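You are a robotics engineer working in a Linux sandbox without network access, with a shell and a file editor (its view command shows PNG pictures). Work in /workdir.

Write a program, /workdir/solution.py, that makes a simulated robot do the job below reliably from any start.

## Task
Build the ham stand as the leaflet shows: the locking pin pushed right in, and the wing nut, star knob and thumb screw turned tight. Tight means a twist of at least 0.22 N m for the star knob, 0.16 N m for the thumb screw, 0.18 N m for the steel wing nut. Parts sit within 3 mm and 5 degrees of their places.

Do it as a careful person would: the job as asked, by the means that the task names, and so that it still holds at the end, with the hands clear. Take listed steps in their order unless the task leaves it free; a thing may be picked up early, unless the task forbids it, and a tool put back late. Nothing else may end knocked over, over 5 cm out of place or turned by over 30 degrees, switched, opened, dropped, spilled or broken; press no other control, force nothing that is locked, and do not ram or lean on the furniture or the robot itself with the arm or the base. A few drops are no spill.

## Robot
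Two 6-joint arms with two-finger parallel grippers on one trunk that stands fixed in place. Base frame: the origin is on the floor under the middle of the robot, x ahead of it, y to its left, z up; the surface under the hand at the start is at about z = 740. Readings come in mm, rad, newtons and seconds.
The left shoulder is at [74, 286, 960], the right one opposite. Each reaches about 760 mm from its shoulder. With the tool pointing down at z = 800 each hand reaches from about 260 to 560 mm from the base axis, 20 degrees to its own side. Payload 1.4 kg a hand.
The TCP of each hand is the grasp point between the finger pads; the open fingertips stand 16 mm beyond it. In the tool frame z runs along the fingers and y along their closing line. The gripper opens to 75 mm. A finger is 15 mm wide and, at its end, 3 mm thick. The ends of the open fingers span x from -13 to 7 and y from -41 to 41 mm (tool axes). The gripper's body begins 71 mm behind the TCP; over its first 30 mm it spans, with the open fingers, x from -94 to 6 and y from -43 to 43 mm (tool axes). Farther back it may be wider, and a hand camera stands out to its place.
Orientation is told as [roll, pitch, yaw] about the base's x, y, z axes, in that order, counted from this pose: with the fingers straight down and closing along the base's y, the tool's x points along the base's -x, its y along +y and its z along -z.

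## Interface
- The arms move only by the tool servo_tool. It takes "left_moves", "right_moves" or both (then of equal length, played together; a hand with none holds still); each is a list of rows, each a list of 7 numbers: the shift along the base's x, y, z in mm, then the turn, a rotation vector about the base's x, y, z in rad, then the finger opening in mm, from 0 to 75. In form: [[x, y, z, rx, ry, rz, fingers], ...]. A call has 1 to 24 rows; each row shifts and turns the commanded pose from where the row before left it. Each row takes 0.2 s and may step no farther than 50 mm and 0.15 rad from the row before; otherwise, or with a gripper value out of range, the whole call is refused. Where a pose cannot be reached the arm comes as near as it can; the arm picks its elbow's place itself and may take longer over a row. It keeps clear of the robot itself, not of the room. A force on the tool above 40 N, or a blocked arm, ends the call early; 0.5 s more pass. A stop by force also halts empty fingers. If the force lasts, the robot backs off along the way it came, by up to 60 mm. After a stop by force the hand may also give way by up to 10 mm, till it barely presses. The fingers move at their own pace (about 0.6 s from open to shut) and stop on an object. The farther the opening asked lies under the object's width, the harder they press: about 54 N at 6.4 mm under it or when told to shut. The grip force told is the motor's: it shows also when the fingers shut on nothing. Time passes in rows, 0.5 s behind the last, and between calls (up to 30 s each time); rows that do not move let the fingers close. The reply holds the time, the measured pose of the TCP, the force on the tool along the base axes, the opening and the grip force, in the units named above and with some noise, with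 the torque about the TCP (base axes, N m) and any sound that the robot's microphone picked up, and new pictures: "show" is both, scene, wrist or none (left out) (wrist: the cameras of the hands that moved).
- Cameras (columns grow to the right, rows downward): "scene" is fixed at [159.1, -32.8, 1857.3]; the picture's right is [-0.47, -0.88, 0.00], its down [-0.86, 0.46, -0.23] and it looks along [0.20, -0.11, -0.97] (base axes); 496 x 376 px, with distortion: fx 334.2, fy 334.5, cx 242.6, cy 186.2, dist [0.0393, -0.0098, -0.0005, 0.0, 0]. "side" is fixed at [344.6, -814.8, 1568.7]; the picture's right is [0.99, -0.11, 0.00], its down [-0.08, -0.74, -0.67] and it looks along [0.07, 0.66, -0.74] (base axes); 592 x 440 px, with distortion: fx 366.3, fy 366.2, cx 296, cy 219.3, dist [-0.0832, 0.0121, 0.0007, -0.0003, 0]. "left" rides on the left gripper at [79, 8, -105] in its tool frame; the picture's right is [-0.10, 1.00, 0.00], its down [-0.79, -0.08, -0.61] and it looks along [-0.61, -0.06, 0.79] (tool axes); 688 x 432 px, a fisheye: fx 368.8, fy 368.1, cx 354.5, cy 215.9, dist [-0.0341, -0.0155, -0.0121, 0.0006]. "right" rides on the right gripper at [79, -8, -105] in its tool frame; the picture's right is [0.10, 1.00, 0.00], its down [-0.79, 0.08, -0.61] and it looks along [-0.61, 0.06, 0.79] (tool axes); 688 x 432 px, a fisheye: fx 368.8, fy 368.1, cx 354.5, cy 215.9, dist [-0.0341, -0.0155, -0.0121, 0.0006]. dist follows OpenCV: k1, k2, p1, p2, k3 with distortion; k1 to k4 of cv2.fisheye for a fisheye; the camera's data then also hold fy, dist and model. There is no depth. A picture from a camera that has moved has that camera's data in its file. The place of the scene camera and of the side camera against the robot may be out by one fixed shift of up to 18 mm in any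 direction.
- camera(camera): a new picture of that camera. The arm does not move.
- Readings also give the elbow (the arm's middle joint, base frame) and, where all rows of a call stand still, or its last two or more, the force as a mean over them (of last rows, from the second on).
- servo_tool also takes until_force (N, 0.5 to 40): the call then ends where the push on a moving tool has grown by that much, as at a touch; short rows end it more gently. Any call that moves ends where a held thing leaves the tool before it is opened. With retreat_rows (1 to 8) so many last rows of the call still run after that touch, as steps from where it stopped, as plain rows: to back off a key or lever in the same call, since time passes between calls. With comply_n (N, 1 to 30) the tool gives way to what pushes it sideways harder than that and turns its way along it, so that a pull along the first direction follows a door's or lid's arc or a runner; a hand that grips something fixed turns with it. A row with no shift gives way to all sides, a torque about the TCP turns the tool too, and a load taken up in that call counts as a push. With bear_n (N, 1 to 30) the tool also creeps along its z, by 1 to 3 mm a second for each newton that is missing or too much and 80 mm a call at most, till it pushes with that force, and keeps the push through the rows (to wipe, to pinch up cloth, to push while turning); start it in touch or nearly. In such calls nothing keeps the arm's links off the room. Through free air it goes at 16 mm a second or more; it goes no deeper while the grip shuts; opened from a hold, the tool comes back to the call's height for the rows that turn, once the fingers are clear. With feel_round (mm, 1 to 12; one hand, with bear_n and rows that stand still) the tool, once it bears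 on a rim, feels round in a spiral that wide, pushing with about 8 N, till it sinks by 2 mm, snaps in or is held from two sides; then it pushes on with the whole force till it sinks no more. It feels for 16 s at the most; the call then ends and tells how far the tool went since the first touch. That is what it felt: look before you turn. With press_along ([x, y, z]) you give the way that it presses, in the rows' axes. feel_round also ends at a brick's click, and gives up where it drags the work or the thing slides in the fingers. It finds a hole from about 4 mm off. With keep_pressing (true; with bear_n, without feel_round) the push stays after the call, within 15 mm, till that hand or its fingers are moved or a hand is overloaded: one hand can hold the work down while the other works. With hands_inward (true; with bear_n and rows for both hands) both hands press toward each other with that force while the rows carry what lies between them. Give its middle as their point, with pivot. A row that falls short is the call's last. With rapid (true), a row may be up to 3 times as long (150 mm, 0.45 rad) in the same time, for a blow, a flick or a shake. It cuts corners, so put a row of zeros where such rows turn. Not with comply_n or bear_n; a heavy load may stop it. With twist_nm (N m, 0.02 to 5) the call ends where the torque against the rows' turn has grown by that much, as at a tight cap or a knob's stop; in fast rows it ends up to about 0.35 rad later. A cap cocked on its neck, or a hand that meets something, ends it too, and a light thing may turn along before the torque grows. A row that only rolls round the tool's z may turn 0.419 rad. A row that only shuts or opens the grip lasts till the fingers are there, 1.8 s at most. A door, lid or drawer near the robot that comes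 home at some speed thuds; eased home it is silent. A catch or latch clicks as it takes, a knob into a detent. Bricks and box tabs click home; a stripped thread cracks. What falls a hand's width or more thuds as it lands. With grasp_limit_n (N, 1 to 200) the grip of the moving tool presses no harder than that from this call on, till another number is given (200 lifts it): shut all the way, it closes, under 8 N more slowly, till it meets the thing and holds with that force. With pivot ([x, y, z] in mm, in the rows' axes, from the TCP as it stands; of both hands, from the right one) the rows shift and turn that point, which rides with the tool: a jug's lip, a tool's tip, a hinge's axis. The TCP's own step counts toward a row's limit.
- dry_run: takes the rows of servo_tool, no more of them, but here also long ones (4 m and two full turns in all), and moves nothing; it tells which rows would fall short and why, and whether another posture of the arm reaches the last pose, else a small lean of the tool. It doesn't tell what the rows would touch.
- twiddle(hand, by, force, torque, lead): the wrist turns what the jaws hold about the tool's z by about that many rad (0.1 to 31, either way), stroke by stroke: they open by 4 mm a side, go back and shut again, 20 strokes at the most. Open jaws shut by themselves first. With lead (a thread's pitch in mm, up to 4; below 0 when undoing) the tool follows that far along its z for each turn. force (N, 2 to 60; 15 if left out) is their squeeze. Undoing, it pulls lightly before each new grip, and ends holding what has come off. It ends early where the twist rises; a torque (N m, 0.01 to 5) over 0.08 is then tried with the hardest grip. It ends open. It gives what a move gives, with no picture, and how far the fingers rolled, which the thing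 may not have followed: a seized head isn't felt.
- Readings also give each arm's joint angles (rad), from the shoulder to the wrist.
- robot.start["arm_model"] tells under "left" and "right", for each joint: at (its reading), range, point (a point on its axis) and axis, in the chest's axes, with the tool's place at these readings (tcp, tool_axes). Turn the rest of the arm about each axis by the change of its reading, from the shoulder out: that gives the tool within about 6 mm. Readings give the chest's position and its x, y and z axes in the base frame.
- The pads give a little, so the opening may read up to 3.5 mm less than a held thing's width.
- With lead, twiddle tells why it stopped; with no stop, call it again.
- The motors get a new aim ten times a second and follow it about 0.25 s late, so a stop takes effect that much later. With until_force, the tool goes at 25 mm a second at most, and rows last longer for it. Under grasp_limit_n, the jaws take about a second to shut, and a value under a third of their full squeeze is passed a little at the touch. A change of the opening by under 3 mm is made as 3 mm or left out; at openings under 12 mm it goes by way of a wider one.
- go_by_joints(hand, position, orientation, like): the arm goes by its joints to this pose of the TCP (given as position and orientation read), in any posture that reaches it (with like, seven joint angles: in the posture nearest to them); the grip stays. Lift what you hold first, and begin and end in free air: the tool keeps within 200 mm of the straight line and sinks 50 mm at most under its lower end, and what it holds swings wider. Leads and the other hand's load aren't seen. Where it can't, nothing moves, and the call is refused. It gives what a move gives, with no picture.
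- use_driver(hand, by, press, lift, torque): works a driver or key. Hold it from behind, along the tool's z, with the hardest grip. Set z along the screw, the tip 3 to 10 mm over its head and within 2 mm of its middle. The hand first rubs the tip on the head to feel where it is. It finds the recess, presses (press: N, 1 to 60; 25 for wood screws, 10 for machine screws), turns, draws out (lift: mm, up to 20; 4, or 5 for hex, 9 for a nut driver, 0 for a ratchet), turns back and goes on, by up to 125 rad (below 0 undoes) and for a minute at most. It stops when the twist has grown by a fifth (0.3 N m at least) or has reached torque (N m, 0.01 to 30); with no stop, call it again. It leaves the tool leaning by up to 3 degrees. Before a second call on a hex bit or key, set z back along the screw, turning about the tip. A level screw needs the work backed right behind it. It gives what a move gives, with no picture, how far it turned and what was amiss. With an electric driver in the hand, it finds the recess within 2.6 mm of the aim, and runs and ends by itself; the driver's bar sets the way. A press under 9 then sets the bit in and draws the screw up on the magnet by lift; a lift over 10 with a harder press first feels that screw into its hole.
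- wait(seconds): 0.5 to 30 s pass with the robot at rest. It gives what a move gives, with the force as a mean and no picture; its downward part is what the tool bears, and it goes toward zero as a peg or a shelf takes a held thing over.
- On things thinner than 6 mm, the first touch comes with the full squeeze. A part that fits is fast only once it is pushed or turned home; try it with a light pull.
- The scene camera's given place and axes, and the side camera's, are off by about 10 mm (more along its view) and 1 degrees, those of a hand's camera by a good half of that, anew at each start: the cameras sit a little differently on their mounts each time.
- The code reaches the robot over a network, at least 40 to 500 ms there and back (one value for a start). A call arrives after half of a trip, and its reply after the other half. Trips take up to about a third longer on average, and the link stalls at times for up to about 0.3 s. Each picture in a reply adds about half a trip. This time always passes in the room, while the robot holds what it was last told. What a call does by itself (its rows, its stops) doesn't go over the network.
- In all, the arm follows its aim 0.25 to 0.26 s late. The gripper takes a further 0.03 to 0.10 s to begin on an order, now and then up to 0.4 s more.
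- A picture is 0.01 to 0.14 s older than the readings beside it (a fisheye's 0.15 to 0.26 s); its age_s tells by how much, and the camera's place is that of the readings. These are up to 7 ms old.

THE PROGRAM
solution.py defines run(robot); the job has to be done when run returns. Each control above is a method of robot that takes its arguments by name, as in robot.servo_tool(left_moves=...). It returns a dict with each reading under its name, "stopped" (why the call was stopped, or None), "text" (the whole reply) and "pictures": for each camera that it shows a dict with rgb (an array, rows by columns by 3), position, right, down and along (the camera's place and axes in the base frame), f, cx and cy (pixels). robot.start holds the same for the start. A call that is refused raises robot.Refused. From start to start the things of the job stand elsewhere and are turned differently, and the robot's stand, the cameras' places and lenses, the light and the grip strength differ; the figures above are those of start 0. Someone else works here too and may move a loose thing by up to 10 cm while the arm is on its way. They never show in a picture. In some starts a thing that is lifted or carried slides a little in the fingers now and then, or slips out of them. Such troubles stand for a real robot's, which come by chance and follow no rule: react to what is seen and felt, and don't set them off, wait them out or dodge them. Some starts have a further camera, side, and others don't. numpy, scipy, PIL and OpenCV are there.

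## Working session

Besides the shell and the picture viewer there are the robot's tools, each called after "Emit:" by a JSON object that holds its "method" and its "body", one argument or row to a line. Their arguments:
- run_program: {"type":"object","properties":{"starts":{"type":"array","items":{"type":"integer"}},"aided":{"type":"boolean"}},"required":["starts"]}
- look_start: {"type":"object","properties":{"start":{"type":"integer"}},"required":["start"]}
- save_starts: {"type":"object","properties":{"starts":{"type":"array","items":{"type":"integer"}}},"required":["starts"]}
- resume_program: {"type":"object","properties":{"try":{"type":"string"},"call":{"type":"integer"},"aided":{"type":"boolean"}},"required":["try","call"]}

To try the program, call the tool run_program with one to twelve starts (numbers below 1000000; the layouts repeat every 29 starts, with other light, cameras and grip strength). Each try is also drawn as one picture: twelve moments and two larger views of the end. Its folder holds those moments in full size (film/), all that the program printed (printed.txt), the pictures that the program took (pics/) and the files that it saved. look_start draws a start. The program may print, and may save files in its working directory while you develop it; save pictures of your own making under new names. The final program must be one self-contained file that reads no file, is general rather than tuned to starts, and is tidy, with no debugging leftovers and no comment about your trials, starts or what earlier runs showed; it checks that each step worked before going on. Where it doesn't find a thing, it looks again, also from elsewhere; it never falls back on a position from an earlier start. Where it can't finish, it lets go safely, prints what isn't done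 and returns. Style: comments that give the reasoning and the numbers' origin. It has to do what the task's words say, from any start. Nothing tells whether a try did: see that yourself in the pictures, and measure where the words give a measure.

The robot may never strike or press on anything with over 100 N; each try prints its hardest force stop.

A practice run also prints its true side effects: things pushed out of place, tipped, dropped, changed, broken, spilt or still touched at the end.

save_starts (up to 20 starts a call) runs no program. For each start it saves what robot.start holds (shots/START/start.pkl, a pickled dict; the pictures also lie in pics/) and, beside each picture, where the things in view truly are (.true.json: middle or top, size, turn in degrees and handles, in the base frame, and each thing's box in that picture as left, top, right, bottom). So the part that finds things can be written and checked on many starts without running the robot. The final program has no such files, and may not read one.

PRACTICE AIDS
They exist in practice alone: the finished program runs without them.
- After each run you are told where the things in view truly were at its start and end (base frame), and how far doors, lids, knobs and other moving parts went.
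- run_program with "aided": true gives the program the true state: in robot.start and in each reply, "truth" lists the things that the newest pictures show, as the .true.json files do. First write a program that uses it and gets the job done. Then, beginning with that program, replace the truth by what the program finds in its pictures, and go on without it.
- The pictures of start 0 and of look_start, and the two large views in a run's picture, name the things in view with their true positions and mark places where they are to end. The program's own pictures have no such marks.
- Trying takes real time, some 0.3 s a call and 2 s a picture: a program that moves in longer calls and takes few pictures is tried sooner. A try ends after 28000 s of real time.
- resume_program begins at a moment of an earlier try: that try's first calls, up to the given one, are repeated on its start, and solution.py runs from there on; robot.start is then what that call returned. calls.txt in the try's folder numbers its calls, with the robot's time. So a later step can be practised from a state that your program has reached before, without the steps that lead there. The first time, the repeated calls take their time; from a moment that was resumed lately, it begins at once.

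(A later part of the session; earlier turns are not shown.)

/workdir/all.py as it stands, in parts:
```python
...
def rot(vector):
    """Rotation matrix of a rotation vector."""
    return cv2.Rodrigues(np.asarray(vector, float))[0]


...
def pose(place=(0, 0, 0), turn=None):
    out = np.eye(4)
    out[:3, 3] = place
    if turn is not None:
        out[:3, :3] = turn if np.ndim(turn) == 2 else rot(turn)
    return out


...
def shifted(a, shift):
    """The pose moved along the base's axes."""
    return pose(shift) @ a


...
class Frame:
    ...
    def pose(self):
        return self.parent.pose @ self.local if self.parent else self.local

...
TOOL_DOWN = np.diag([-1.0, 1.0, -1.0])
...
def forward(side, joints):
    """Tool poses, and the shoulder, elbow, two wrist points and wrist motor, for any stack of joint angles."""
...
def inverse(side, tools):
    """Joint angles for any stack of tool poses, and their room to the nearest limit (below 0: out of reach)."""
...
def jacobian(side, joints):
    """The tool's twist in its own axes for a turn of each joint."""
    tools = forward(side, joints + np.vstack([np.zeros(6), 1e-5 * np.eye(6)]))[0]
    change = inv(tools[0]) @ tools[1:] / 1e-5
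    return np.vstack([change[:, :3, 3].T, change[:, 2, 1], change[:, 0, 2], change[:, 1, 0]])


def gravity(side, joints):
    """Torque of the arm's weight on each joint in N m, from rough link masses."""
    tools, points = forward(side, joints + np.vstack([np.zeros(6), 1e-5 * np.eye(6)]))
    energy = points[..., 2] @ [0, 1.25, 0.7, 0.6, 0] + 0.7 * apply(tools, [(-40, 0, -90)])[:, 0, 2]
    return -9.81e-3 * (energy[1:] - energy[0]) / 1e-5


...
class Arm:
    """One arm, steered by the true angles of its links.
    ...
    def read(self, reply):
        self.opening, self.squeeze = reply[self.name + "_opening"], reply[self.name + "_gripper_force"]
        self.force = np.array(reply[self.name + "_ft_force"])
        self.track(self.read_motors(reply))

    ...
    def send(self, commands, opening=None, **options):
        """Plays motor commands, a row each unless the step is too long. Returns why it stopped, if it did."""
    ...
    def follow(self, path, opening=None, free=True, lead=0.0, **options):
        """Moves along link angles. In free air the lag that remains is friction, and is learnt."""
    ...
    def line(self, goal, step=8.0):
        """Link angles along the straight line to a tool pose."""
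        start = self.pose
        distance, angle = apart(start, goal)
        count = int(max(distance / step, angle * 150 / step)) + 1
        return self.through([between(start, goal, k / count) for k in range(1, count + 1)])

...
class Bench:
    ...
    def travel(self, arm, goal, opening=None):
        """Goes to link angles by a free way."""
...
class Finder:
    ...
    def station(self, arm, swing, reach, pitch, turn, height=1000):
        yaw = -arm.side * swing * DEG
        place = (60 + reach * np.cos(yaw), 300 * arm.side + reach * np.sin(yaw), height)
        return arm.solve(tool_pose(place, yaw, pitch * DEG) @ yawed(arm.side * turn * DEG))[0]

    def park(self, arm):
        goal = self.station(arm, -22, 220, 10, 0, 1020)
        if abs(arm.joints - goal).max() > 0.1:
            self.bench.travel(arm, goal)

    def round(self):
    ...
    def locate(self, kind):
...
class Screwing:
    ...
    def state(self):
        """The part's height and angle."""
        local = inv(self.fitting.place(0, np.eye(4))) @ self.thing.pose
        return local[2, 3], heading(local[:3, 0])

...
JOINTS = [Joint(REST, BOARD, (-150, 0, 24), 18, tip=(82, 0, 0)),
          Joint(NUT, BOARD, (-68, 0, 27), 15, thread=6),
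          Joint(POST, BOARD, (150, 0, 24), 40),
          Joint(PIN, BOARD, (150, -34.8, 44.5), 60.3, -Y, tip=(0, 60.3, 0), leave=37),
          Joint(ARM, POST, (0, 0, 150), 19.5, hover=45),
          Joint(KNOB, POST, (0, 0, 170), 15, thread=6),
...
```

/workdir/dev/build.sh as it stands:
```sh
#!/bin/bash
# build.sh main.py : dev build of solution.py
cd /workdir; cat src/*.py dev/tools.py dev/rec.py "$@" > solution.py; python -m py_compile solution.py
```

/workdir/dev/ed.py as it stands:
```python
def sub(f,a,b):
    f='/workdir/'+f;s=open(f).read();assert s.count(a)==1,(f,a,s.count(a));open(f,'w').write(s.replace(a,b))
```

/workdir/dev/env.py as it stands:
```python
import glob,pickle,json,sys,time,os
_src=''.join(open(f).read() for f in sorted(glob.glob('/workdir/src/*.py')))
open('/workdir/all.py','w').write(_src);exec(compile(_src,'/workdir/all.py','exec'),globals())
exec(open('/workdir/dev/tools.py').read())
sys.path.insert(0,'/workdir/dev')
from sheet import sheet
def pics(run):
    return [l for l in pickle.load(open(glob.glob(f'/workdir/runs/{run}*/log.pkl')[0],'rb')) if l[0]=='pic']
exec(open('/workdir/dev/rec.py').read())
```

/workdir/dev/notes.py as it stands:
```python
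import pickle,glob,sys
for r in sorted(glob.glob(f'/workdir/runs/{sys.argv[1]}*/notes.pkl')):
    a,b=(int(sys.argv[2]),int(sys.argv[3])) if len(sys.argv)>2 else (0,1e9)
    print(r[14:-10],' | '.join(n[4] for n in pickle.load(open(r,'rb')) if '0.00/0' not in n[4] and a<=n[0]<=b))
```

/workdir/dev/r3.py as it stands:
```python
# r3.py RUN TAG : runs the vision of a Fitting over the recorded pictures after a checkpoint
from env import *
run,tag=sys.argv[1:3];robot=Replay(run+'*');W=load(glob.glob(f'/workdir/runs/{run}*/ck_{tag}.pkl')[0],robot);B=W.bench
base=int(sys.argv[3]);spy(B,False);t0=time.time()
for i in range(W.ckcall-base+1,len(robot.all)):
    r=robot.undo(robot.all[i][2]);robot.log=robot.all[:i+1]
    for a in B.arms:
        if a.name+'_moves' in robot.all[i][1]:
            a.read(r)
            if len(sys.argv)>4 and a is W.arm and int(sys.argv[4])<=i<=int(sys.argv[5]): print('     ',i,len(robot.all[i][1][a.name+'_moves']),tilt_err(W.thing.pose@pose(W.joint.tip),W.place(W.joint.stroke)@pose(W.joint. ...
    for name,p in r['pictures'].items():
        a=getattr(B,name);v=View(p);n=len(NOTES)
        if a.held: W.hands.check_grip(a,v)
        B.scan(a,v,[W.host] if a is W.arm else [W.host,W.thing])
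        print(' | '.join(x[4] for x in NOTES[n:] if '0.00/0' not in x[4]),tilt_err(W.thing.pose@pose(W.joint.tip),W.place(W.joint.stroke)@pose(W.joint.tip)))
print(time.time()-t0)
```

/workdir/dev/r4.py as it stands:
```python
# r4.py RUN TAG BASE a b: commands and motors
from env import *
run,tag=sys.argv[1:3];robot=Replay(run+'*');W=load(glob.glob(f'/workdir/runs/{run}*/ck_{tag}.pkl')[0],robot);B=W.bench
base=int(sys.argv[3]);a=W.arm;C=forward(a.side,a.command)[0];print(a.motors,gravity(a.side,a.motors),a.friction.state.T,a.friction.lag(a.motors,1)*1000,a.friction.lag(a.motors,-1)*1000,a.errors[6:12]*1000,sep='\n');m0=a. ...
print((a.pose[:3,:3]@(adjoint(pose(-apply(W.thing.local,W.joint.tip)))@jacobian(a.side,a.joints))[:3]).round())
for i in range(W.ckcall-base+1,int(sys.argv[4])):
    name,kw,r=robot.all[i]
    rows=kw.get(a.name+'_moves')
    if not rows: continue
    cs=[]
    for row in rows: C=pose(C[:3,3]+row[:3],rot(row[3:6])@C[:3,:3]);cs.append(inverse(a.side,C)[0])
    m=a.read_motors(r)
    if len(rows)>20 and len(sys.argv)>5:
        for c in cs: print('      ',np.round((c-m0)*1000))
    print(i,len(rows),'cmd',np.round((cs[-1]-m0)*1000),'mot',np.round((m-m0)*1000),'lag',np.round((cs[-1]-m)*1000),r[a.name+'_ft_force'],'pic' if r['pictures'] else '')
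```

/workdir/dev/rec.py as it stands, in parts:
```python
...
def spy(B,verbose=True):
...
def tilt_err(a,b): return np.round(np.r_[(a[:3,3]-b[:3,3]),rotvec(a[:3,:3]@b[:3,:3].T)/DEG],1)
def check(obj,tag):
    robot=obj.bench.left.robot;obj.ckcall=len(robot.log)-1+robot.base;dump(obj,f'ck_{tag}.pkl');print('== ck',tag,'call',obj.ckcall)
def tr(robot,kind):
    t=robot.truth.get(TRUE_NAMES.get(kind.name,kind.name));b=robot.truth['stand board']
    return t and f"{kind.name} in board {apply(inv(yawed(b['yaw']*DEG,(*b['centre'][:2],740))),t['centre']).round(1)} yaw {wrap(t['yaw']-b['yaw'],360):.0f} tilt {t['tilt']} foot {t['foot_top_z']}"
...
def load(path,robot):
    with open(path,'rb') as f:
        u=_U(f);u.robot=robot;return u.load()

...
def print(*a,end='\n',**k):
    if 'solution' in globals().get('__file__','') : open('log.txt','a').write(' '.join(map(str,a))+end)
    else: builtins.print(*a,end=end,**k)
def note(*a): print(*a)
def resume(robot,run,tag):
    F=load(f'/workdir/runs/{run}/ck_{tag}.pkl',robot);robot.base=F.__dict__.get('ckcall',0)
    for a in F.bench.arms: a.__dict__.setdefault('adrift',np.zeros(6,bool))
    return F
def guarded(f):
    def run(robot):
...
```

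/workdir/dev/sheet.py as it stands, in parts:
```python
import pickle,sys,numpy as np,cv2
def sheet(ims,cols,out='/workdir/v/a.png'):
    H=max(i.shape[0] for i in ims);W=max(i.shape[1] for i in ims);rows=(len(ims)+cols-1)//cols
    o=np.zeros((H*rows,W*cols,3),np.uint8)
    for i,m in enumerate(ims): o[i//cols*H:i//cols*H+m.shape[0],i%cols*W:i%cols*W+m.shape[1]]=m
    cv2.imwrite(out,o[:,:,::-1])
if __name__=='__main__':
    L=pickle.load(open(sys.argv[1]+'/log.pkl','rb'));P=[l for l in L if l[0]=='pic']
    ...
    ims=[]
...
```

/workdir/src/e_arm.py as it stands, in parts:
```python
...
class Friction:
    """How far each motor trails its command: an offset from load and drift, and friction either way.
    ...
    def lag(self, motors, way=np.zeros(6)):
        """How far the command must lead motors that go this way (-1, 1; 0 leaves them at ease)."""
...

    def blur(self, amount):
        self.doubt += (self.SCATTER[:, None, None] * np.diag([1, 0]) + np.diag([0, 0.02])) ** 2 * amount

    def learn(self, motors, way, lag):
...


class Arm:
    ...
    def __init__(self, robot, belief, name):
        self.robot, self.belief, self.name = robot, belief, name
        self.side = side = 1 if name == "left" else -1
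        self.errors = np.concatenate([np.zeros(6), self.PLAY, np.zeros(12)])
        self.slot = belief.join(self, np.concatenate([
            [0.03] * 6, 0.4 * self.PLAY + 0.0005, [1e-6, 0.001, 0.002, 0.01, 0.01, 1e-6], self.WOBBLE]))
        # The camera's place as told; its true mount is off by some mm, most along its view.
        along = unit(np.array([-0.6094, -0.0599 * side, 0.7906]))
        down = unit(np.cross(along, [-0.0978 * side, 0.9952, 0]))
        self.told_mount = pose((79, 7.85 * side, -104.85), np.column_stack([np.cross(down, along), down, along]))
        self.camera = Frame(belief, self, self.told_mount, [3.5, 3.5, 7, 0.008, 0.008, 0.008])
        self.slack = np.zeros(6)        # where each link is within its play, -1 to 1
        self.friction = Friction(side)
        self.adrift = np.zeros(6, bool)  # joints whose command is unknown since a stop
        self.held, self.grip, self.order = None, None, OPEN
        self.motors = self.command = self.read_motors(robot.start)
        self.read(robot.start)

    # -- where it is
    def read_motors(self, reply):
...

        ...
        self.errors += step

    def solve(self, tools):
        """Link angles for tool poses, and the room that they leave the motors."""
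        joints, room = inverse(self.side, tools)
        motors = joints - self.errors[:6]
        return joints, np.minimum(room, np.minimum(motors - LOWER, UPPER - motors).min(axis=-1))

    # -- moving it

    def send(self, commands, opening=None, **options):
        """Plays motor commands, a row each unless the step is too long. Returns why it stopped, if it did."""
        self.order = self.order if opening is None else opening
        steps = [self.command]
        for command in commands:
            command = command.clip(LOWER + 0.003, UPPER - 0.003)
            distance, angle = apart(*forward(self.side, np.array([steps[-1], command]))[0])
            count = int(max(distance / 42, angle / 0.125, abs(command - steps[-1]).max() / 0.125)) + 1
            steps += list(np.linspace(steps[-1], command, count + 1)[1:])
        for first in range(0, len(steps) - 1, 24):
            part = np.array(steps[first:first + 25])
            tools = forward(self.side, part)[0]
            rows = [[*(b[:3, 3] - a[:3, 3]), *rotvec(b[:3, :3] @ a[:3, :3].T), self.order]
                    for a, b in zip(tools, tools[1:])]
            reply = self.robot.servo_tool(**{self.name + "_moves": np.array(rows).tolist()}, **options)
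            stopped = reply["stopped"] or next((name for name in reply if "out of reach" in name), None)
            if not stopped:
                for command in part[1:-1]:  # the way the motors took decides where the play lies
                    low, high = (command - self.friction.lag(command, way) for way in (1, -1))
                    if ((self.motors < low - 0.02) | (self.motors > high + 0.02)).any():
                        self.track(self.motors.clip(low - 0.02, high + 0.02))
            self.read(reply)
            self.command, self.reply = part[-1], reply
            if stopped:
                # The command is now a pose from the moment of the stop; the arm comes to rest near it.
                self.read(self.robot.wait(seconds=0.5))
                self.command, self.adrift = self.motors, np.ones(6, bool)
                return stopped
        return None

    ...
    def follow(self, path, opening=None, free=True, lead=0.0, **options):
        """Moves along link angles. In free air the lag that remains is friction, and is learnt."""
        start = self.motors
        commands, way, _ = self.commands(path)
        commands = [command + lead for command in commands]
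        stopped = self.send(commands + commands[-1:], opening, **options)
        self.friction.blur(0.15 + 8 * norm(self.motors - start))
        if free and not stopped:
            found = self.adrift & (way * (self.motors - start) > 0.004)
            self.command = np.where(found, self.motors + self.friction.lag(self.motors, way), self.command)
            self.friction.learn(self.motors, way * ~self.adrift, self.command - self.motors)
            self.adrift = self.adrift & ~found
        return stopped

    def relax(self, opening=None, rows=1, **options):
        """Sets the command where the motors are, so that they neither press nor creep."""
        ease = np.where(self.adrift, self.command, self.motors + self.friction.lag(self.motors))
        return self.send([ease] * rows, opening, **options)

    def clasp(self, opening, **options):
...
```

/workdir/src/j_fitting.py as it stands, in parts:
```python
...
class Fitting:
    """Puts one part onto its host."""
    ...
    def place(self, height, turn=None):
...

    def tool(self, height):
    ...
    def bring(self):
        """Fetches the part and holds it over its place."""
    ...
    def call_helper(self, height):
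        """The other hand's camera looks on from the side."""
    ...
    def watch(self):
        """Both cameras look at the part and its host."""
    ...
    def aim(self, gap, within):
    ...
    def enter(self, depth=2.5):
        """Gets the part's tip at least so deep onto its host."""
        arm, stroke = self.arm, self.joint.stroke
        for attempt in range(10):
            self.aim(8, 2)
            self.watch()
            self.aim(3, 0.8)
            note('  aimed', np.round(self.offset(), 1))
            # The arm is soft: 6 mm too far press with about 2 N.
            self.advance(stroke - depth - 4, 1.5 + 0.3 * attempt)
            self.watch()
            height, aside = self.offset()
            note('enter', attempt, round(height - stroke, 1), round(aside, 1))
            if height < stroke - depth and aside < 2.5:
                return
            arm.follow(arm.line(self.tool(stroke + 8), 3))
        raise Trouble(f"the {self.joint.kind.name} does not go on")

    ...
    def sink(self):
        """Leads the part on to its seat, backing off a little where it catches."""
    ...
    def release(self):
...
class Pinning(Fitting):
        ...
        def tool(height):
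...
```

```bash
cd /workdir; export OMP_NUM_THREADS=1; python dev/r4.py 053 hover4 655 104 x | head -90; python dev/r3.py 053 hover4 655 85 104 | head -30
```

```text
[-0.057  0.341  1.428  1.382  1.585  1.485]
[-0.     7.742  4.929 -0.016  0.02   0.   ]
[[ 0.006  0.005 -0.031  0.039 -0.011 -0.012]
 [ 1.362  1.121  1.47   1.255  1.103  1.207]]
[15.296 29.25  -4.967 53.402  1.28   1.771]
[ -2.414 -19.628 -57.309  25.557 -23.511 -24.774]
[2.18  0.446 0.55  0.94  1.093 1.148]
[[ -61.   -4. -253. -261.  -13.   88.]
 [ 356.    0.   18.   18. -187.    0.]
 [   0. -331. -244.    8.  -86.   -1.]]
82 3 cmd [  6.  74. -31.   0. -11. -12.] mot [  2.  31.  22. -43.   1.  -0.] lag [  5.  44. -53.  43. -12. -11.] [-0.9, -0.2, 0.6] 
83 2 cmd [  8.  42.  -9.   5. -10. -12.] mot [  3.  29.  38. -45.   1.   0.] lag [  6.  13. -47.  51. -11. -12.] [2.5, -0.3, 0.4] pic
85 3 cmd [  9.  73.   7. -21.   8. -11.] mot [  4.  36.  45. -53.  14.   1.] lag [  5.  37. -38.  32.  -6. -12.] [-0.8, -0.2, -1.0] 
86 3 cmd [ 10.  14.  14. -31. -21. -11.] mot [  5.  12.  54. -64.   4.  -0.] lag [  5.   1. -40.  32. -25. -11.] [3.5, 0.1, 0.4] 
87 3 cmd [ 11.  61.  22. -41. -11. -12.] mot [  5.  26.  56. -72.   5.  -0.] lag [  6.  35. -34.  31. -16. -11.] [-0.4, 0.7, 0.2] 
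88 3 cmd [ 12.  18.  25. -27. -10.  17.] mot [  3.  23.  58. -72.   4.  17.] lag [  8.  -5. -32.  44. -14.  -0.] [2.7, 0.1, 0.1] 
89 3 cmd [ 10.  14.  27. -27. -11.  20.] mot [  3.  23.  61. -71.   4.  20.] lag [  7.  -8. -34.  44. -15.  -0.] [4.0, -0.1, 0.1] 
90 3 cmd [  9.  37.  -7. -26. -11. -22.] mot [  1.  24.  60. -71.   5.   3.] lag [  8.  13. -67.  45. -16. -25.] [-1.2, 0.8, -1.4] 
91 3 cmd [  8.  39. -15. -26. -10. -10.] mot [  3.  23.  57. -71.   5.   2.] lag [  5.  15. -72.  45. -15. -12.] [-1.1, 0.6, -1.4] 
92 3 cmd [ 10.  11.  16. -26. -10.  22.] mot [  1.  17.  57. -71.   4.  21.] lag [  9.  -6. -41.  44. -14.   2.] [2.6, -0.3, -0.3] 
       [  7.  32.  43. -38. -21.  -4.]
       [  7.  32.  47. -43. -22.  -6.]
       [  7.  11.  49. -45. -24.  -7.]
       [  7.  11.  51. -46. -25.  -9.]
       [ -3.  11.  53. -46.  -1. -11.]
       [ -4.  11.  55. -48.   1. -12.]
       [ -6.  11.  58. -53.   2. -12.]
       [ -6.  11.  60. -59. -22.  17.]
       [ 17.  11.  62. -64. -25.  17.]
       [ 19.  11.  64. -66. -29. -12.]
       [ 19.  11.  66. -38. -31. -14.]
       [ -4.  10.  68. -37.  -7. -16.]
       [ -5.  10.  70. -64.  -5. -18.]
       [ -7.  10.  72. -68.  -2. -19.]
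       [ -8.  10.  74. -74.  -2.  10.]
       [ -8.  10.  76. -80. -27.  10.]
       [ 15.  10.  79. -84. -31. -18.]
       [ 16.  10.  81. -84. -34. -19.]
       [ 16.  10.  83. -57. -35. -22.]
       [ -7.  10.  85. -56. -11. -24.]
       [ -9.  10.  87. -85.  -8. -24.]
       [ -9.  10.  89. -90.  -8. -24.]
       [ -9.  10.  91. -93. -33. -25.]
       [ -9.  10.  91. -93. -33. -25.]
93 24 cmd [ -9.  10.  91. -93. -33. -25.] mot [  -9.   -5.  120. -123.  -23.   -3.] lag [  0.  15. -30.  30. -10. -21.] [2.2, 0.4, 2.6] 
94 2 cmd [ -3.   9.  80. -78. -38. -15.] mot [  -6.   -6.  121. -122.  -23.   -3.] lag [  3.  15. -41.  43. -15. -12.] [1.2, 0.0, 0.7] pic
96 6 cmd [ 12.  48. -14. -15.  -9.   3.] mot [ -2.   8.  59. -75.  -4.   5.] lag [ 14.  40. -73.  60.  -5.  -2.] [-3.6, -0.2, -1.7] 
97 2 cmd [  4.  26.  15. -28. -19.  -9.] mot [ -4.   6.  60. -75.  -4.   4.] lag [  7.  19. -45.  47. -15. -13.] [0.4, -0.3, -0.4] pic
99 3 cmd [  2.  63.  15. -28. -36.   8.] mot [ -6.  26.  59. -73. -10.  11.] lag [  8.  37. -44.  45. -26.  -3.] [-1.0, 0.6, -0.3] 
       [ -0.  22.  42. -39. -15. -16.]
       [ -0.  21.  46. -43. -12. -19.]
       [-10.  20.  48. -47. -11. -19.]
       [ 12.  20.  51. -52. -35.   9.]
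       [ 13.  19.  53. -55. -37.   9.]
       [ 15.  19.  55. -55. -40. -19.]
       [ 15.  18.  58. -27. -16. -21.]
       [ -8.  18.  60. -26. -12. -23.]
       [-10.  17.  62. -57.  -9. -23.]
       [-11.  16.  65. -63.  -7.   5.]
       [ 11.  16.  67. -70. -31.   7.]
       [ 13.  15.  69. -75. -35.   7.]
       [ 15.  15.  72. -77. -38. -21.]
       [ 16.  14.  74. -48. -39. -22.]
       [ -6.  14.  76. -46. -14. -24.]
       [ -8.  13.  79. -74. -10. -25.]
       [-10.  13.  81. -78.  -7. -25.]
       [-10.  12.  83. -86.  -6.   3.]
       [ 13.  12.  85. -92. -31.   5.]
       [ 14.  11.  88. -96. -35.   5.]
       [ 16.  11.  90. -69. -37. -24.]
       [ -7.  10.  92. -68. -12. -25.]
       [ -7.  10.  95. -98. -10. -25.]
       [ -7.  10.  95. -98. -10. -25.]
100 24 cmd [ -7.  10.  95. -98. -10. -25.] mot [ -11.   -9.  127. -131.  -20.   -3.] lag [  4.  19. -32.  33.   9. -22.] [2.4, 0.9, 5.2] 
101 2 cmd [ -5.   8.  82. -84. -35. -18.] mot [ -11.  -10.  127. -131.  -24.   -4.] lag [  6.  17. -45.  47. -12. -13.] [2.2, 0.2, 2.5] pic
103 6 cmd [ 11.  50. -15. -14. -12.  -1.] mot [ -6.  11.  60. -74.  -8.   2.] lag [ 17.  39. -75.  60.  -4.  -2.] [-3.7, -0.3, -1.9] 
r83: arm 0.57/224/2 d0.6/0.5 | r83:oard 0.55/118/3 d2.6/0.3 | r83:ight 0.40/66/1 d0.2/0.0 [-3.   0.5  3.8 -0.5  1.4  0.3]
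l84:oard 0.72/483/5 d0.9/0.3 | l84:ight 0.64/113/3 d0.8/0.1 | l84: arm 0.55/113/29 d2.2/0.3 [-2.9  1.1  5.9 -0.3  1.5  0.3]
      85 3 [-3.3 -1.2  0.7 -1.   1.9  0.3] [-0.6 -1.  -1.   1.  -1.   0.4] [-0.5 -1.1 -3.8  1.  -2.   2.3] [-0.8 -0.2 -1. ]
      86 3 [-2.5  0.3  6.6 -0.7  0.5  0.3] [-1.  1. -1.  1.  1.  1.] [-0.5 -0.9 -3.   0.8 -1.6  2.2] [3.5 0.1 0.4]
      87 3 [-1.4  0.4  1.3 -0.6  0.9  0.3] [-1.  -1.  -1.   1.   0.2  1. ] [-0.5 -0.7 -2.7  0.6 -1.6  2.2] [-0.4  0.7  0.2]
      88 3 [-0.4  0.4  1.5 -0.6  0.9 -0.5] [-0.1  1.  -1.   0.5  0.9 -1. ] [-0.5 -0.6 -2.6  0.6 -1.5  1.7] [2.7 0.1 0.1]
      89 3 [-1.   0.4  1.  -0.6  1.  -0.6] [ 0.1  1.  -1.  -0.5  0.8 -1. ] [-0.5 -0.6 -2.4  0.6 -1.5  1.6] [ 4.  -0.1  0.1]
      90 3 [-2.4  0.5  0.8 -0.6  1.1  0.2] [ 0.7 -1.  -0.4 -0.3  0.2  1. ] [-0.5 -0.6 -2.3  0.6 -1.5  1.2] [-1.2  0.8 -1.4]
      91 3 [-1.9  0.4  1.4 -0.6  1.   0.3] [-0.1 -0.   1.  -0.1  0.3  1. ] [-0.4 -0.6 -2.1  0.6 -1.5  1.2] [-1.1  0.6 -1.4]
      92 3 [-0.3  0.4  3.3 -0.7  0.6 -0.7] [ 1.   1.   1.  -0.6  1.  -1. ] [-0.4 -0.5 -2.1  0.6 -1.4  1. ] [ 2.6 -0.3 -0.3]
      93 24 [-4.7  2.1 -2.5  0.8 -0.1  0. ] [ 1.  1. -1.  1.  1.  1.] [-0.3 -0.4 -1.4  0.4 -1.1  0.7] [2.2 0.4 2.6]
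      94 2 [-4.7  2.1 -2.4  0.8 -0.1  0. ] [-0.7  1.  -1.  -0.5  1.   0.8] [-0.3 -0.4 -1.4  0.4 -1.1  0.7] [1.2 0.  0.7]
r94: arm 0.60/212/1 d0.6/0.2 | r94:oard 0.60/119/1 d1.3/0.1 | r94:ight 0.40/58/0 d0.2/0.0 [-4.4  2.5 -2.6  0.8 -0.1  0.1]
l95:oard 0.70/476/3 d0.7/0.1 | l95:ight 0.62/110/4 d1.1/0.0 | l95: arm 0.59/113/21 d1.8/0.3 [-4.4  2.8 -0.7  1.  -0.2  0.1]
      96 6 [-0.5  0.1  8.  -0.1 -0.1 -0.1] [-1. -1.  1. -1. -1. -1.] [-0.2 -1.6 -3.3  2.8 -2.6  1.7] [-3.6 -0.2 -1.7]
      97 2 [-0.5  0.1  8.2 -0.1 -0.1 -0. ] [-0.3  1.   0.1 -1.  -1.  -0.5] [-0.1 -1.5 -3.2  2.8 -2.6  1.7] [ 0.4 -0.3 -0.4]
r97: arm 0.56/228/1 d0.6/0.3 | r97:oard 0.56/119/2 d1.4/0.1 | r97:ight 0.43/69/1 d0.3/0.0 [-0.3 -1.2  8.1  0.  -0.1 -0.1]
l98:oard 0.72/486/2 d0.3/0.1 | l98:ight 0.67/120/3 d0.8/0.0 | l98: arm 0.59/111/8 d0.9/0.2 [-0.2 -1.   8.9 -0.1 -0.1 -0.2]
      99 3 [-0.4 -0.2  2.6  0.2  1.  -0.5] [ 0.8 -1.   1.  -1.   1.  -1. ] [-0.9 -1.8 -4.7  3.6  0.3  2.7] [-1.   0.6 -0.3]
      100 24 [-4.1  0.4 -2.1  0.7 -0.3 -0.1] [ 1.  1. -1.  1.  1.  1.] [-0.7 -1.4 -3.2  2.6  0.2  2.1] [2.4 0.9 5.2]
      101 2 [-4.3  1.1 -1.8  0.9 -0.3  0. ] [ 1.   1.  -1.   0.9  1.   1. ] [-0.7 -1.4 -3.2  2.6  0.2  2. ] [2.2 0.2 2.5]
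r101: arm 0.60/212/1 d0.6/0.4 | r101:oard 0.59/118/3 d2.0/0.3 | r101:ight 0.43/55/0 d0.2/0.0 [-3.8  1.7 -1.8  0.8 -0.5  0. ]
l102:oard 0.70/476/3 d0.4/0.1 | l102:ight 0.64/112/5 d1.2/0.0 | l102: arm 0.62/113/10 d1.1/0.1 [-3.9  1.8 -0.7  0.8 -0.5  0. ]
      103 6 [-0.6 -0.7  7.3  0.1  0.1 -0.1] [-1. -1.  1. -1. -1. -1.] [-1.3 -2.1 -3.5  2.4 -3.1  1.9] [-3.7 -0.3 -1.9]
      104 2 [-1.3 -0.9  7.3 -0.   0.3 -0.1] [-0.3 -1.   1.  -1.  -1.   0.5] [-1.2 -2.1 -3.4  2.1 -3.   1.8] [ 2.  -0.2 -0.1]
r104: arm 0.54/227/0 d0.2/0.1 | r104:oard 0.56/124/1 d0.8/0.1 | r104:ight 0.42/73/0 d0.1/0.0 [-0.9 -1.3  6.8 -0.1  0.3 -0.2]
l105:oard 0.72/484/1 d0.3/0.0 | l105:ight 0.68/118/2 d0.9/0.0 | l105: arm 0.57/110/12 d1.2/0.1 [-0.9 -1.   8.  -0.   0.3 -0.3]
r109: arm 0.60/211/0 d0.5/0.1 | r109:oard 0.62/121/3 d0.8/0.2 | r109:ight 0.47/58/1 d0.3/0.0 [-5.   2.9 -1.4  0.9  0.1  0.2]
l110:oard 0.68/473/4 d0.9/0.2 | l110:ight 0.64/107/2 d0.7/0.0 | l110: arm 0.64/112/9 d1.0/0.2 [-5.1  3.  -0.4  1.   0.   0.2]
r112: arm 0.57/229/0 d0.5/0.4 | r112:oard 0.53/127/1 d0.8/0.1 | r112:ight 0.41/75/0 d0.1/0.0 [ 0.1  0.6  8.4  0.2 -0.1  0. ]
```

```bash
cd /workdir; export OMP_NUM_THREADS=1; cat > dev/r5.py <<'EOF'
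# r5.py RUN SIDE a b: lag by bookkeeping against lag by the wrench
from env import *
run,name=sys.argv[1:3];L=pickle.load(open(glob.glob(f'/workdir/runs/{run}*/rec.pkl')[0],'rb'));side=1 if name=='left' else -1
def mot(r): return np.delete(r[name+'_joint angles'],2)
def tau(r):
    q=mot(r);T=forward(side,q)[0];w=np.r_[T[:3,:3].T@r[name+'_ft_force']/1000,T[:3,:3].T@r[name+'_torque']]
    return -jacobian(side,q).T@w/Arm.STIFFNESS
a,b=int(sys.argv[3]),int(sys.argv[4]);C=forward(side,mot(L[a][2])+tau(L[a][2]))[0];m0=mot(L[a][2])
for i in range(a+1,b):
    n,kw,r=L[i];rows=kw.get(name+'_moves') or []
    for row in rows: C=pose(C[:3,3]+row[:3],rot(row[3:6])@C[:3,:3])
    m=mot(r);print(i,len(rows),'step',np.round((m-m0)*1000),'lag',np.round((inverse(side,C)[0]-m)*1000),'wrench',np.round(tau(r)*1000),'diff',np.round((inverse(side,C)[0]-m-tau(r))*1000),round(r['clock'],1));m0=m
EOF
python dev/r5.py 053 right 64 101
```

```text
65 6 step [  2.  87.  -2. -56.   0.  14.] lag [  3.  15.  -2. -30. -11.   2.] wrench [ -1.  -2. -10. -58.   2.  -7.] diff [  4.  18.   8.  28. -13.   9.] 1554.8
66 3 step [ 2. -2.  0. -7.  2. -5.] lag [  3. -19.  -3. -29. -14. -21.] wrench [-2. -7. -5. -6. 22. -5.] diff [  5. -12.   2. -23. -36. -17.] 1555.9
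67 2 step [-2.  2.  0.  0.  0.  0.] lag [  7.  -4.  -3. -17. -12.  -9.] wrench [ -1.  -6.  -9. -38.  14.  -9.] diff [  8.   2.   6.  21. -26.  -0.] 1557.0
68 4 step [ -2.  31.  35. -93.   0. -12.] lag [  6.  10.  17. -32. -12. -16.] wrench [-2.  6.  5.  5.  1.  0.] diff [  9.   5.  12. -37. -13. -16.] 1558.5
69 3 step [ 0. -1.  0. -2.  0. 14.] lag [  4.  -4.   3. -18. -13.  12.] wrench [ -3.   2.  -3. -20.   2.   2.] diff [  7.  -6.   6.   2. -16.  10.] 1559.7
70 3 step [-2.  1.  0. -1.  0.  3.] lag [  6.  14.   3. -18. -13.  13.] wrench [  1.   1.  -2. -16. -11.   1.] diff [ 5. 12.  4. -2. -2. 12.] 1560.9
71 3 step [ 2. -1.  0. 10. -2. -9.] lag [  2.  -2.   3.  -9. -27. -18.] wrench [  5.  -2.  -6. -27. -20.  -7.] diff [ -2.  -0.   9.  19.  -7. -10.] 1562.2
72 2 step [ 0.  0. -1.  2. -2.  0.] lag [  2.  -2.   4. -11. -25. -18.] wrench [  1.   2.  -5. -31.  -0.  -5.] diff [  2.  -4.   8.  20. -25. -12.] 1563.4
73 10 step [   2. -117.  -37.  159.    4.    2.] lag [  2. -30. -15.  -1. -18.  -5.] wrench [-1. -5. -5. -6.  7. -2.] diff [  3. -25.  -9.   5. -25.  -3.] 1566.1
74 2 step [ 2.  0.  0.  1. -2.  0.] lag [  3. -13.  -0. -14. -13.  -2.] wrench [ 1. -2.  1. 14. -4.  5.] diff [  1. -11.  -1. -28.  -9.  -7.] 1567.1
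75 24 step [ 300. -164. -342.  405.  209. 1199.] lag [ 22. -25. -17.   1.   4.  44.] wrench [-1. -8. -6.  9.  6. -0.] diff [ 23. -17. -11.  -8.  -3.  44.] 1572.8
76 24 step [  85.   61. -339.  294. -178. 1618.] lag [  4.  33. -17.   3.   7. -15.] wrench [ -3.   4.  -2. -39.  15.   4.] diff [  6.  30. -16.  43.  -8. -19.] 1578.3
77 2 step [-22.  21.  18.  -2.  -3. -24.] lag [  7.  36. -18.   4.   9.  -7.] wrench [ 1.  0.  2. 15. -3. -9.] diff [  6.  36. -20. -11.  12.   2.] 1579.3
78 1 step [ 5. -2. 15. -4.  2.  0.] lag [ 11.  -7. -14.   6.  20.   7.] wrench [  1.  -3.   6.  64.  -2. -10.] diff [ 10.  -4. -20. -58.  22.  17.] 1580.1
79 5 step [-18.  24. -36.  28. -21. -18.] lag [  5.  42. -58.  31.   2.  -5.] wrench [ -4.  -9. -15. -57.   4.   6.] diff [  8.  51. -44.  88.  -1. -11.] 1581.8
80 0 step [ 0.  4. -6.  4.  0. -1.] lag [  5.  38. -52.  27.   2.  -4.] wrench [ -3. -10. -14. -47.  -7.   6.] diff [  8.  48. -38.  75.   9. -10.] 1587.6
81 0 step [0. 0. 0. 0. 0. 0.] lag [  5.  38. -52.  27.   2.  -4.] wrench [ -4.  -9. -16. -67.  -4.  10.] diff [  8.  47. -36.  95.   7. -14.] 1589.0
82 3 step [  2.  28.  28. -47.   2.   1.] lag [ 13.  46. -39.  18.  15.   7.] wrench [  1.   2.  -1. -24.   0.   3.] diff [ 12.  44. -38.  42.  15.   4.] 1590.2
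83 2 step [ 2. -2. 16. -2.  0.  0.] lag [ 12.  16. -33.  24.  17.   7.] wrench [  2.   2.   9.  59.   0. -10.] diff [ 10.  14. -42. -35.  17.  17.] 1591.2
84 0 step [0. 0. 0. 0. 0. 0.] lag [ 12.  16. -33.  24.  17.   7.] wrench [  5.   2.   6.  39. -13.  -8.] diff [  8.  14. -39. -15.  29.  15.] 1592.7
85 3 step [ 0.  7.  7. -9. 12.  0.] lag [ 13.  40. -25.   7.  23.   7.] wrench [  0.  -5.  -6. -22.  -4.   7.] diff [ 13.  45. -19.  29.  27.   1.] 1594.2
86 3 step [  2. -24.   9. -10.  -9.   0.] lag [ 12.   4. -25.   7.   3.   8.] wrench [  1.   1.  12.  82.  -2. -16.] diff [ 12.   2. -37. -76.   5.  24.] 1595.4
87 3 step [ 0. 14.  3. -9.  0.  0.] lag [ 13.  38. -22.   7.  13.   7.] wrench [ -3.   0.  -2. -17.  15.   1.] diff [ 16.  38. -20.  24.  -2.   6.] 1596.6
88 3 step [-2. -2.  0.  2.  0. 18.] lag [ 16.  -2. -18.  19.  14.  18.] wrench [  0.   1.   9.  65.   4. -11.] diff [ 16.  -3. -27. -46.  10.  29.] 1597.8
89 3 step [ 0. -2.  4.  0.  0.  1.] lag [ 14.  -4. -21.  19.  13.  20.] wrench [  1.   1.  13.  96.   5. -15.] diff [ 13.  -5. -34. -77.   9.  34.] 1599.0
90 3 step [ -2.   2.   0.   0.   0. -17.] lag [ 15.  15. -52.  18.  13.  -6.] wrench [ -3.  -6.  -8. -30.   4.   1.] diff [ 19.  21. -44.  48.   9.  -7.] 1600.2
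91 3 step [ 2.  0. -4.  0.  0.  0.] lag [ 12.  17. -56.  19.  14.   7.] wrench [ -3.  -6.  -8. -26.   3.   5.] diff [ 15.  23. -49.  45.  11.   2.] 1601.4
92 3 step [-2. -7.  0.  0.  0. 19.] lag [ 16.  -2. -27.  20.  14.  21.] wrench [ 2. -1.  7. 63. -6. -9.] diff [ 14.  -1. -34. -44.  20.  30.] 1602.6
93 24 step [-10. -23.  63. -53. -28. -24.] lag [  7.  19. -16.   5.  18.  -3.] wrench [-1. 11. 15. 51. 27. -9.] diff [  8.   8. -31. -46.  -8.   6.] 1608.1
94 2 step [3. 0. 0. 2. 0. 0.] lag [ 10.  18. -27.  18.  13.   7.] wrench [ 0.  3.  6. 28. 10. -5.] diff [ 10.  15. -33. -10.   3.  12.] 1609.1
95 0 step [0. 0. 0. 0. 0. 0.] lag [ 10.  18. -27.  18.  13.   7.] wrench [ 2.  4. 10. 59.  2. -8.] diff [  8.  15. -37. -41.  12.  15.] 1610.4
96 6 step [  4.  14. -61.  47.  19.   7.] lag [ 21.  42. -59.  34.  24.  18.] wrench [ -0.  -7. -16. -82. -15.  18.] diff [ 22.  49. -43. 116.  39.   0.] 1612.5
97 2 step [-2. -2.  0.  0.  0.  0.] lag [ 15.  22. -30.  21.  14.   6.] wrench [ 2. -1.  0. 12. -4. -4.] diff [ 13.  24. -30.   9.  18.  10.] 1613.5
98 0 step [0. 0. 0. 0. 0. 0.] lag [ 15.  22. -30.  21.  14.   6.] wrench [ 1. -3.  0. 15. -5. -3.] diff [ 14.  25. -30.   6.  19.   9.] 1614.8
99 3 step [-2. 20.  0.  2. -5.  7.] lag [ 15.  41. -32.  21.   1.  16.] wrench [ -4.  -1.  -4. -24.   4.  11.] diff [ 19.  42. -28.  45.  -3.   4.] 1616.2
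100 24 step [ -5. -35.  68. -58. -10. -14.] lag [ 11.  22. -19.   7.  37.  -3.] wrench [ -3.  22.  24.  56.  59. -13.] diff [ 14.  -0. -43. -50. -22.   9.] 1621.7
```

```bash
cd /workdir; cat > dev/m13.py <<'EOF'

@guarded
def run(robot):
    W=resume(robot,'053_start3','hover4');B=W.bench;spy(B,False);arm=W.arm
    def test():
        for s in (1,-1,1,-1):
            d=s*np.array([1,1,-1,1,1,1])*.05
            arm.send(list(np.linspace(arm.command,arm.command+d,8)[1:])+[arm.command+d]);print(s,np.round((arm.command-arm.motors)*1000))
    arm.follow(arm.line(shifted(arm.pose,40*Z),5));test()
    for _ in range(2):
        m=arm.motors;T=forward(arm.side,m)[0];t=robot.last['clock']
        r=robot.go_by_joints(hand=arm.name,position=T[:3,3].tolist(),orientation=Rotation.from_matrix(T[:3,:3]@TOOL_DOWN).as_euler('xyz').tolist(),like=np.insert(m,2,0).tolist())
        arm.read(r);arm.command=m;print('rebased',np.round((arm.motors-m)*1000),r['clock']-t,r['text'][:200]);test()
    print(arm.friction.state.T, gravity(arm.side,arm.motors))
    F=W.finder;B.travel(arm,F.station(arm,-10,420,20,100,900));test();print(gravity(arm.side,arm.motors))
    F.park(arm);test();print(gravity(arm.side,arm.motors))
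EOF
dev/build.sh dev/m13.py
```

```text
(no output)
```

Emit:
{"method": "resume_program", "body": {
  "try": "053_start3",
  "call": 736,
  "aided": true
}}

```text
start 3: the program ran to its end; ended at 1589 s after 0 calls; force stops 0; side effects: jamonero arm is still touched; picture: runs/054_start3/film.png
truly, at the start (base frame, mm): stand board middle [419.0, -87.0, 772.0], turned -89.0 degrees; spiked rest middle [297.0, 373.0, 765.0], turned 109.0 degrees; upright middle [517.0, 404.0, 832.0], turned -123.0 degrees; locking pin middle [293.0, -328.0, 751.0], turned 163.0 degrees; wooden arm middle [585.0, -402.0, 750.0], turned -101.0 degrees; hoof ring middle [442.0, 259.0, 818.0], turned -91.0 degrees; steel wing nut middle [295.0, -99.0, 747.0], turned -139.0 degrees; star knob middle [456.0, -363.0, 751.0], turned 128.0 degrees; thumb screw middle [547.0, 155.0, 748.0], turned 176.0 degrees; pine holder middle [442.0, 264.0, 762.0], turned -91.0 degrees; leaflet middle [722.0, -101.0, 873.0], turned -88.0 degrees
truly, at the end (base frame, mm): stand board middle [418.0, -87.0, 772.0], turned -89.0 degrees; spiked rest middle [417.0, 29.0, 789.0], turned -89.0 degrees; upright middle [421.0, -237.0, 856.0], turned 90.0 degrees; locking pin middle [402.0, -237.0, 784.0], turned 91.0 degrees; wooden arm middle [417.0, -275.0, 970.0], turned 91.0 degrees; hoof ring middle [442.0, 259.0, 818.0], turned -91.0 degrees; steel wing nut middle [417.0, -19.0, 778.0], turned 36.0 degrees; star knob middle [456.0, -363.0, 751.0], turned 128.0 degrees; thumb screw middle [547.0, 155.0, 748.0], turned 176.0 degrees; leaflet middle [722.0, -101.0, 873.0], turned -88.0 degrees
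EXC <run_path>.Trouble: the right arm does not reach
```

```bash
cd /workdir; cat runs/054_start3/log.txt
```

```text
through:990 < line:998 < run:2220 < run:2208 Trouble('the right arm does not reach')
calls 1 pics 0 real 0 robot 0 clock 1589.0
```

```bash
cd /workdir; sed -i 's/shifted(arm.pose,40\*Z),5));test()/shifted(arm.pose,20*Z)@pose(turn=-.2*X*0),5));B.travel(arm,W.finder.station(arm,0,330,20,100,1010));test()/' dev/m13.py; dev/build.sh dev/m13.py
```

```text
(no output)
```

Emit:
{"method": "resume_program", "body": {
  "try": "053_start3",
  "call": 736,
  "aided": true
}}

```text
start 3: the program ran to its end; ended at 1658 s after 28 calls; force stops 0; side effects: jamonero arm is still touched; picture: runs/055_start3/film.png
truly, at the start (base frame, mm): stand board middle [419.0, -87.0, 772.0], turned -89.0 degrees; spiked rest middle [297.0, 373.0, 765.0], turned 109.0 degrees; upright middle [517.0, 404.0, 832.0], turned -123.0 degrees; locking pin middle [293.0, -328.0, 751.0], turned 163.0 degrees; wooden arm middle [585.0, -402.0, 750.0], turned -101.0 degrees; hoof ring middle [442.0, 259.0, 818.0], turned -91.0 degrees; steel wing nut middle [295.0, -99.0, 747.0], turned -139.0 degrees; star knob middle [456.0, -363.0, 751.0], turned 128.0 degrees; thumb screw middle [547.0, 155.0, 748.0], turned 176.0 degrees; pine holder middle [442.0, 264.0, 762.0], turned -91.0 degrees; leaflet middle [722.0, -101.0, 873.0], turned -88.0 degrees
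truly, at the end (base frame, mm): stand board middle [418.0, -87.0, 772.0], turned -89.0 degrees; spiked rest middle [417.0, 29.0, 789.0], turned -89.0 degrees; upright middle [421.0, -237.0, 856.0], turned 90.0 degrees; locking pin middle [402.0, -237.0, 784.0], turned 91.0 degrees; wooden arm middle [255.0, -375.0, 1011.0], turned 157.0 degrees; hoof ring middle [442.0, 259.0, 818.0], turned -91.0 degrees; steel wing nut middle [417.0, -19.0, 778.0], turned 36.0 degrees; star knob middle [456.0, -363.0, 751.0], turned 128.0 degrees; thumb screw middle [547.0, 155.0, 748.0], turned 176.0 degrees; leaflet middle [722.0, -101.0, 873.0], turned -88.0 degrees
```

```bash
cd /workdir; cat runs/055_start3/log.txt
```

```text
1 [ 28.   2. -28.   7.  36.  10.]
-1 [ 11. -28.   5. -21.  10. -18.]
1 [ 30.   4. -25.   4.  36.  12.]
-1 [ 11. -32.  12. -26.   9. -15.]
rebased [ 1.  1. -1. -0. -0. -0.] 0.7999999999999545 clock: 1610.7
left_position: [435.1, -159.8, 971.4]
left_orientation: [-1.105, 0.182, 0.03]
left_ft_force: [-2.8, 0.9, -0.3]
left_torque: [0.02, 0.02, 0.0]
left_opening: 0.0
left_gripper_force: 37.3
l
1 [ 10.  10. -21.   8.  16.   8.]
-1 [ -8. -20.   8. -17.  -8. -14.]
1 [  9.  11. -23.   8.  19.  10.]
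-1 [ -9. -21.  11. -18.  -7. -10.]
rebased [ 2.  1. -1.  1.  0.  2.] 0.7999999999999545 clock: 1620.3
left_position: [435.4, -160.1, 971.6]
left_orientation: [-1.106, 0.182, 0.03]
left_ft_force: [-2.4, 1.3, 0.4]
left_torque: [0.04, 0.05, 0.01]
left_opening: 0.0
left_gripper_force: 37.5
l
1 [  8.  14. -24.   9.  19.  15.]
-1 [ -9. -20.  12. -21.  -9. -14.]
1 [  7.   8. -19.   7.  18.   7.]
-1 [ -5. -23.  14. -21.  -5.  -7.]
[[ 0.016 -0.006 -0.031  0.016  0.016 -0.002]
 [ 1.436  1.244  1.69   1.362  1.288  1.196]] [-0.     5.051  5.286  0.339 -0.058  0.006]
1 [  7.  10. -19.   9.  13.   6.]
-1 [-10. -31.  13. -23. -10. -11.]
1 [  7.  17. -27.  10.  17.  12.]
-1 [ -7. -27.   8. -19.  -8. -11.]
[-0.     8.094  5.19   0.509 -0.066  0.009]
1 [  9.  13. -26.  17.   8.  11.]
-1 [ -8. -15.  12. -15. -11. -14.]
1 [  5.  11. -19.   9.   7.   6.]
-1 [-12. -13.   8. -10. -14. -13.]
[-0.     3.544  5.049  0.184 -0.002  0.   ]
calls 29 pics 0 real 40 robot 39 clock 1658.2
```

```bash
cd /workdir; python - <<'EOF'
import sys;sys.path.insert(0,'dev')
from ed import sub
f='src/e_arm.py'
sub(f,"""        self.adrift = np.zeros(6, bool)  # joints whose command is unknown since a stop
""","")
sub(f,"""        self.motors = self.command = self.read_motors(robot.start)
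        self.read(robot.start)
""","""        self.motors = self.read_motors(robot.start)
        self.read(robot.start)
        self.anchor()
""")
sub(f,"""    # -- moving it

""","""    # -- moving it

    def anchor(self):
        \"\"\"Rows only add to the command, which is unknown at the start and after a stop. A move by joints sets it outright.\"\"\"
        self.command, tool = self.motors, forward(self.side, self.motors)[0]
        angles = Rotation.from_matrix(tool[:3, :3] @ TOOL_DOWN).as_euler("xyz")
        try:
            self.read(self.robot.go_by_joints(hand=self.name, position=tool[:3, 3].tolist(), orientation=angles.tolist(),
                                              like=np.insert(self.motors, 2, 0).tolist()))
        except self.robot.Refused:
            note('anchor refused')
            self.friction.blur(50)

""")
sub(f,"""                # The command is now a pose from the moment of the stop; the arm comes to rest near it.
                self.read(self.robot.wait(seconds=0.5))
                self.command, self.adrift = self.motors, np.ones(6, bool)
""","""                self.read(self.robot.wait(seconds=0.5))
                self.anchor()
""")
sub(f,"""            found = self.adrift & (way * (self.motors - start) > 0.004)
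            self.command = np.where(found, self.motors + self.friction.lag(self.motors, way), self.command)
            self.friction.learn(self.motors, way * ~self.adrift, self.command - self.motors)
            self.adrift = self.adrift & ~found
""","""            crept = np.sign(self.motors - start) * (abs(self.motors - start) > 0.004)
            self.friction.learn(self.motors, np.where(way == 0, crept, way), self.command - self.motors)
""")
sub(f,"""        ease = np.where(self.adrift, self.command, self.motors + self.friction.lag(self.motors))
        return self.send([ease] * rows, opening, **options)
""","""        return self.send([self.motors + self.friction.lag(self.motors)] * rows, opening, **options)
""")
sub(f,"np.diag([0, 0.02])) ** 2 * amount","np.diag([0, 0.005])) ** 2 * amount")
sub('dev/rec.py',"""    for a in F.bench.arms: a.__dict__.setdefault('adrift',np.zeros(6,bool))
""","""    for a in F.bench.arms:
        if a.__dict__.pop('adrift',None) is not None: a.anchor();a.friction=Friction(a.side)
""")
sub('src/j_fitting.py',"""            self.watch()
            self.aim(3, 0.8)
""","""            self.watch()
            arm.follow(arm.line(self.tool(stroke + 4), 1))  # all joints take up the way in, and show their friction
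            self.aim(3, 0.8)
""")
EOF
cat > dev/m12.py <<'EOF'

@guarded
def run(robot):
    H=resume(robot,'053_start3','done3');B=H.bench;spy(B,False);F=H.finder
    for k in (4,5):
        J=JOINTS[k];F.locate(J.kind);W=Fitting(H,J);W.bring();print(W.arm.name,W.arm.grip.tool.round(2));W.call_helper(J.stroke+5);check(W,f'hover{k}')
        W.enter();check(W,f'in{k}');W.sink();W.release();print('free',tilt_err(W.thing.pose,W.place(0)),tr(robot,J.kind));check(W,f'done{k}')
        print(W.arm.friction.state.T)
EOF
dev/build.sh dev/m12.py
```

```text
(no output)
```

Emit:
{"method": "resume_program", "body": {
  "try": "053_start3",
  "call": 682,
  "aided": true
}}

```text
start 3: the program ran to its end; ended at 1650 s after 71 calls; force stops 0; side effects: none; picture: runs/056_start3/film.png
truly, at the start (base frame, mm): stand board middle [419.0, -87.0, 772.0], turned -89.0 degrees; spiked rest middle [297.0, 373.0, 765.0], turned 109.0 degrees; upright middle [517.0, 404.0, 832.0], turned -123.0 degrees; locking pin middle [293.0, -328.0, 751.0], turned 163.0 degrees; wooden arm middle [585.0, -402.0, 750.0], turned -101.0 degrees; hoof ring middle [442.0, 259.0, 818.0], turned -91.0 degrees; steel wing nut middle [295.0, -99.0, 747.0], turned -139.0 degrees; star knob middle [456.0, -363.0, 751.0], turned 128.0 degrees; thumb screw middle [547.0, 155.0, 748.0], turned 176.0 degrees; pine holder middle [442.0, 264.0, 762.0], turned -91.0 degrees; leaflet middle [722.0, -101.0, 873.0], turned -88.0 degrees
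truly, at the end (base frame, mm): stand board middle [418.0, -87.0, 772.0], turned -89.0 degrees; spiked rest middle [417.0, 29.0, 789.0], turned -89.0 degrees; upright middle [420.0, -237.0, 857.0], turned 91.0 degrees; locking pin middle [402.0, -237.0, 784.0], turned 91.0 degrees; wooden arm middle [421.0, -278.0, 923.0], turned 91.0 degrees; hoof ring middle [442.0, 259.0, 818.0], turned -91.0 degrees; steel wing nut middle [417.0, -19.0, 778.0], turned 36.0 degrees; star knob middle [456.0, -363.0, 751.0], turned 128.0 degrees; thumb screw middle [547.0, 155.0, 748.0], turned 176.0 degrees; pine holder middle [442.0, 264.0, 762.0], turned -91.0 degrees; leaflet middle [722.0, -101.0, 873.0], turned -88.0 degrees
EXC <run_path>.Trouble: the star knob is not where it was
```

```bash
cd /workdir; cat runs/056_start3/log.txt
```

```text
alike [175.5 120.6]
right [[  1.   0.   0. -45.]
 [  0.  -1.   0.   0.]
 [  0.   0.  -1.  19.]
 [  0.   0.   0.   1.]]
helper cost 2.037873228064871
== ck hover4 call 725
  aimed [23.2  0.3]
enter 0 -3.4 1.3
== ck in4 call 732
sink 0 [0.  0.7] lowest 0.0
free [-0.4 -1.  -0.1  1.8 -0.2  0.3] wooden arm in board [191.   -0.3 183. ] yaw -180 tilt 3 foot [910.0, 936.0]
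== ck done4 call 742
[[-0.004 -0.005 -0.014  0.004 -0.005 -0.006]
 [ 1.07   0.851  0.437  1.006  0.78   1.007]]
alike [ 46.3 -19.7]
close_on:1799 < take:1807 < fetch:1851 < bring:1921 < run:2226 < run:2217 Trouble('the star knob is not where it was')
calls 72 pics 0 real 113 robot 89 clock 1650.3
```

```bash
cd /workdir; python dev/notes.py 056 60 80; python dev/show.py 056 knob pad40 $(python - <<'EOF'
import pickle
N=pickle.load(open('/workdir/runs/056_start3/notes.pkl','rb'))
print(*sorted({n[0] for n in N if n[2]=='star knob'}))
EOF
)
```

```text
056_start3 l60:oard 0.67/418/5 d0.5/0.1 | l60:ight 0.50/226/15 d0.7/0.2 | l60: arm 0.59/123/6 d1.0/0.3 | r65:oard 0.70/117/5 d3.9/0.5 | r65:ight 0.66/13/0 d0.0/0.0 | r68:oard 0.76/41/6 d3.2/0.4 | r68:ight 0.94/16/8 d2.4/0.3 | r68:knob 0.71/67/2 d3.4/0.7 | r68:knob 0.72/67/0 d0.2/0.1 | r68:knob 0.24/69/0 d0.1/0.3 | r68:knob 0.71/57/4 d2.6/0.3 | r68:knob 0.74/57/1 d0.7/0.1 | r68:knob 0.14/57/0 d0.1/0.3 | r71:oard 0.61/286/9 d4.0/0.7 | r71:ight 0.61/28/0 d0.0/0.0 | r71:knob 0.23/60/2 d1.2/0.3
```

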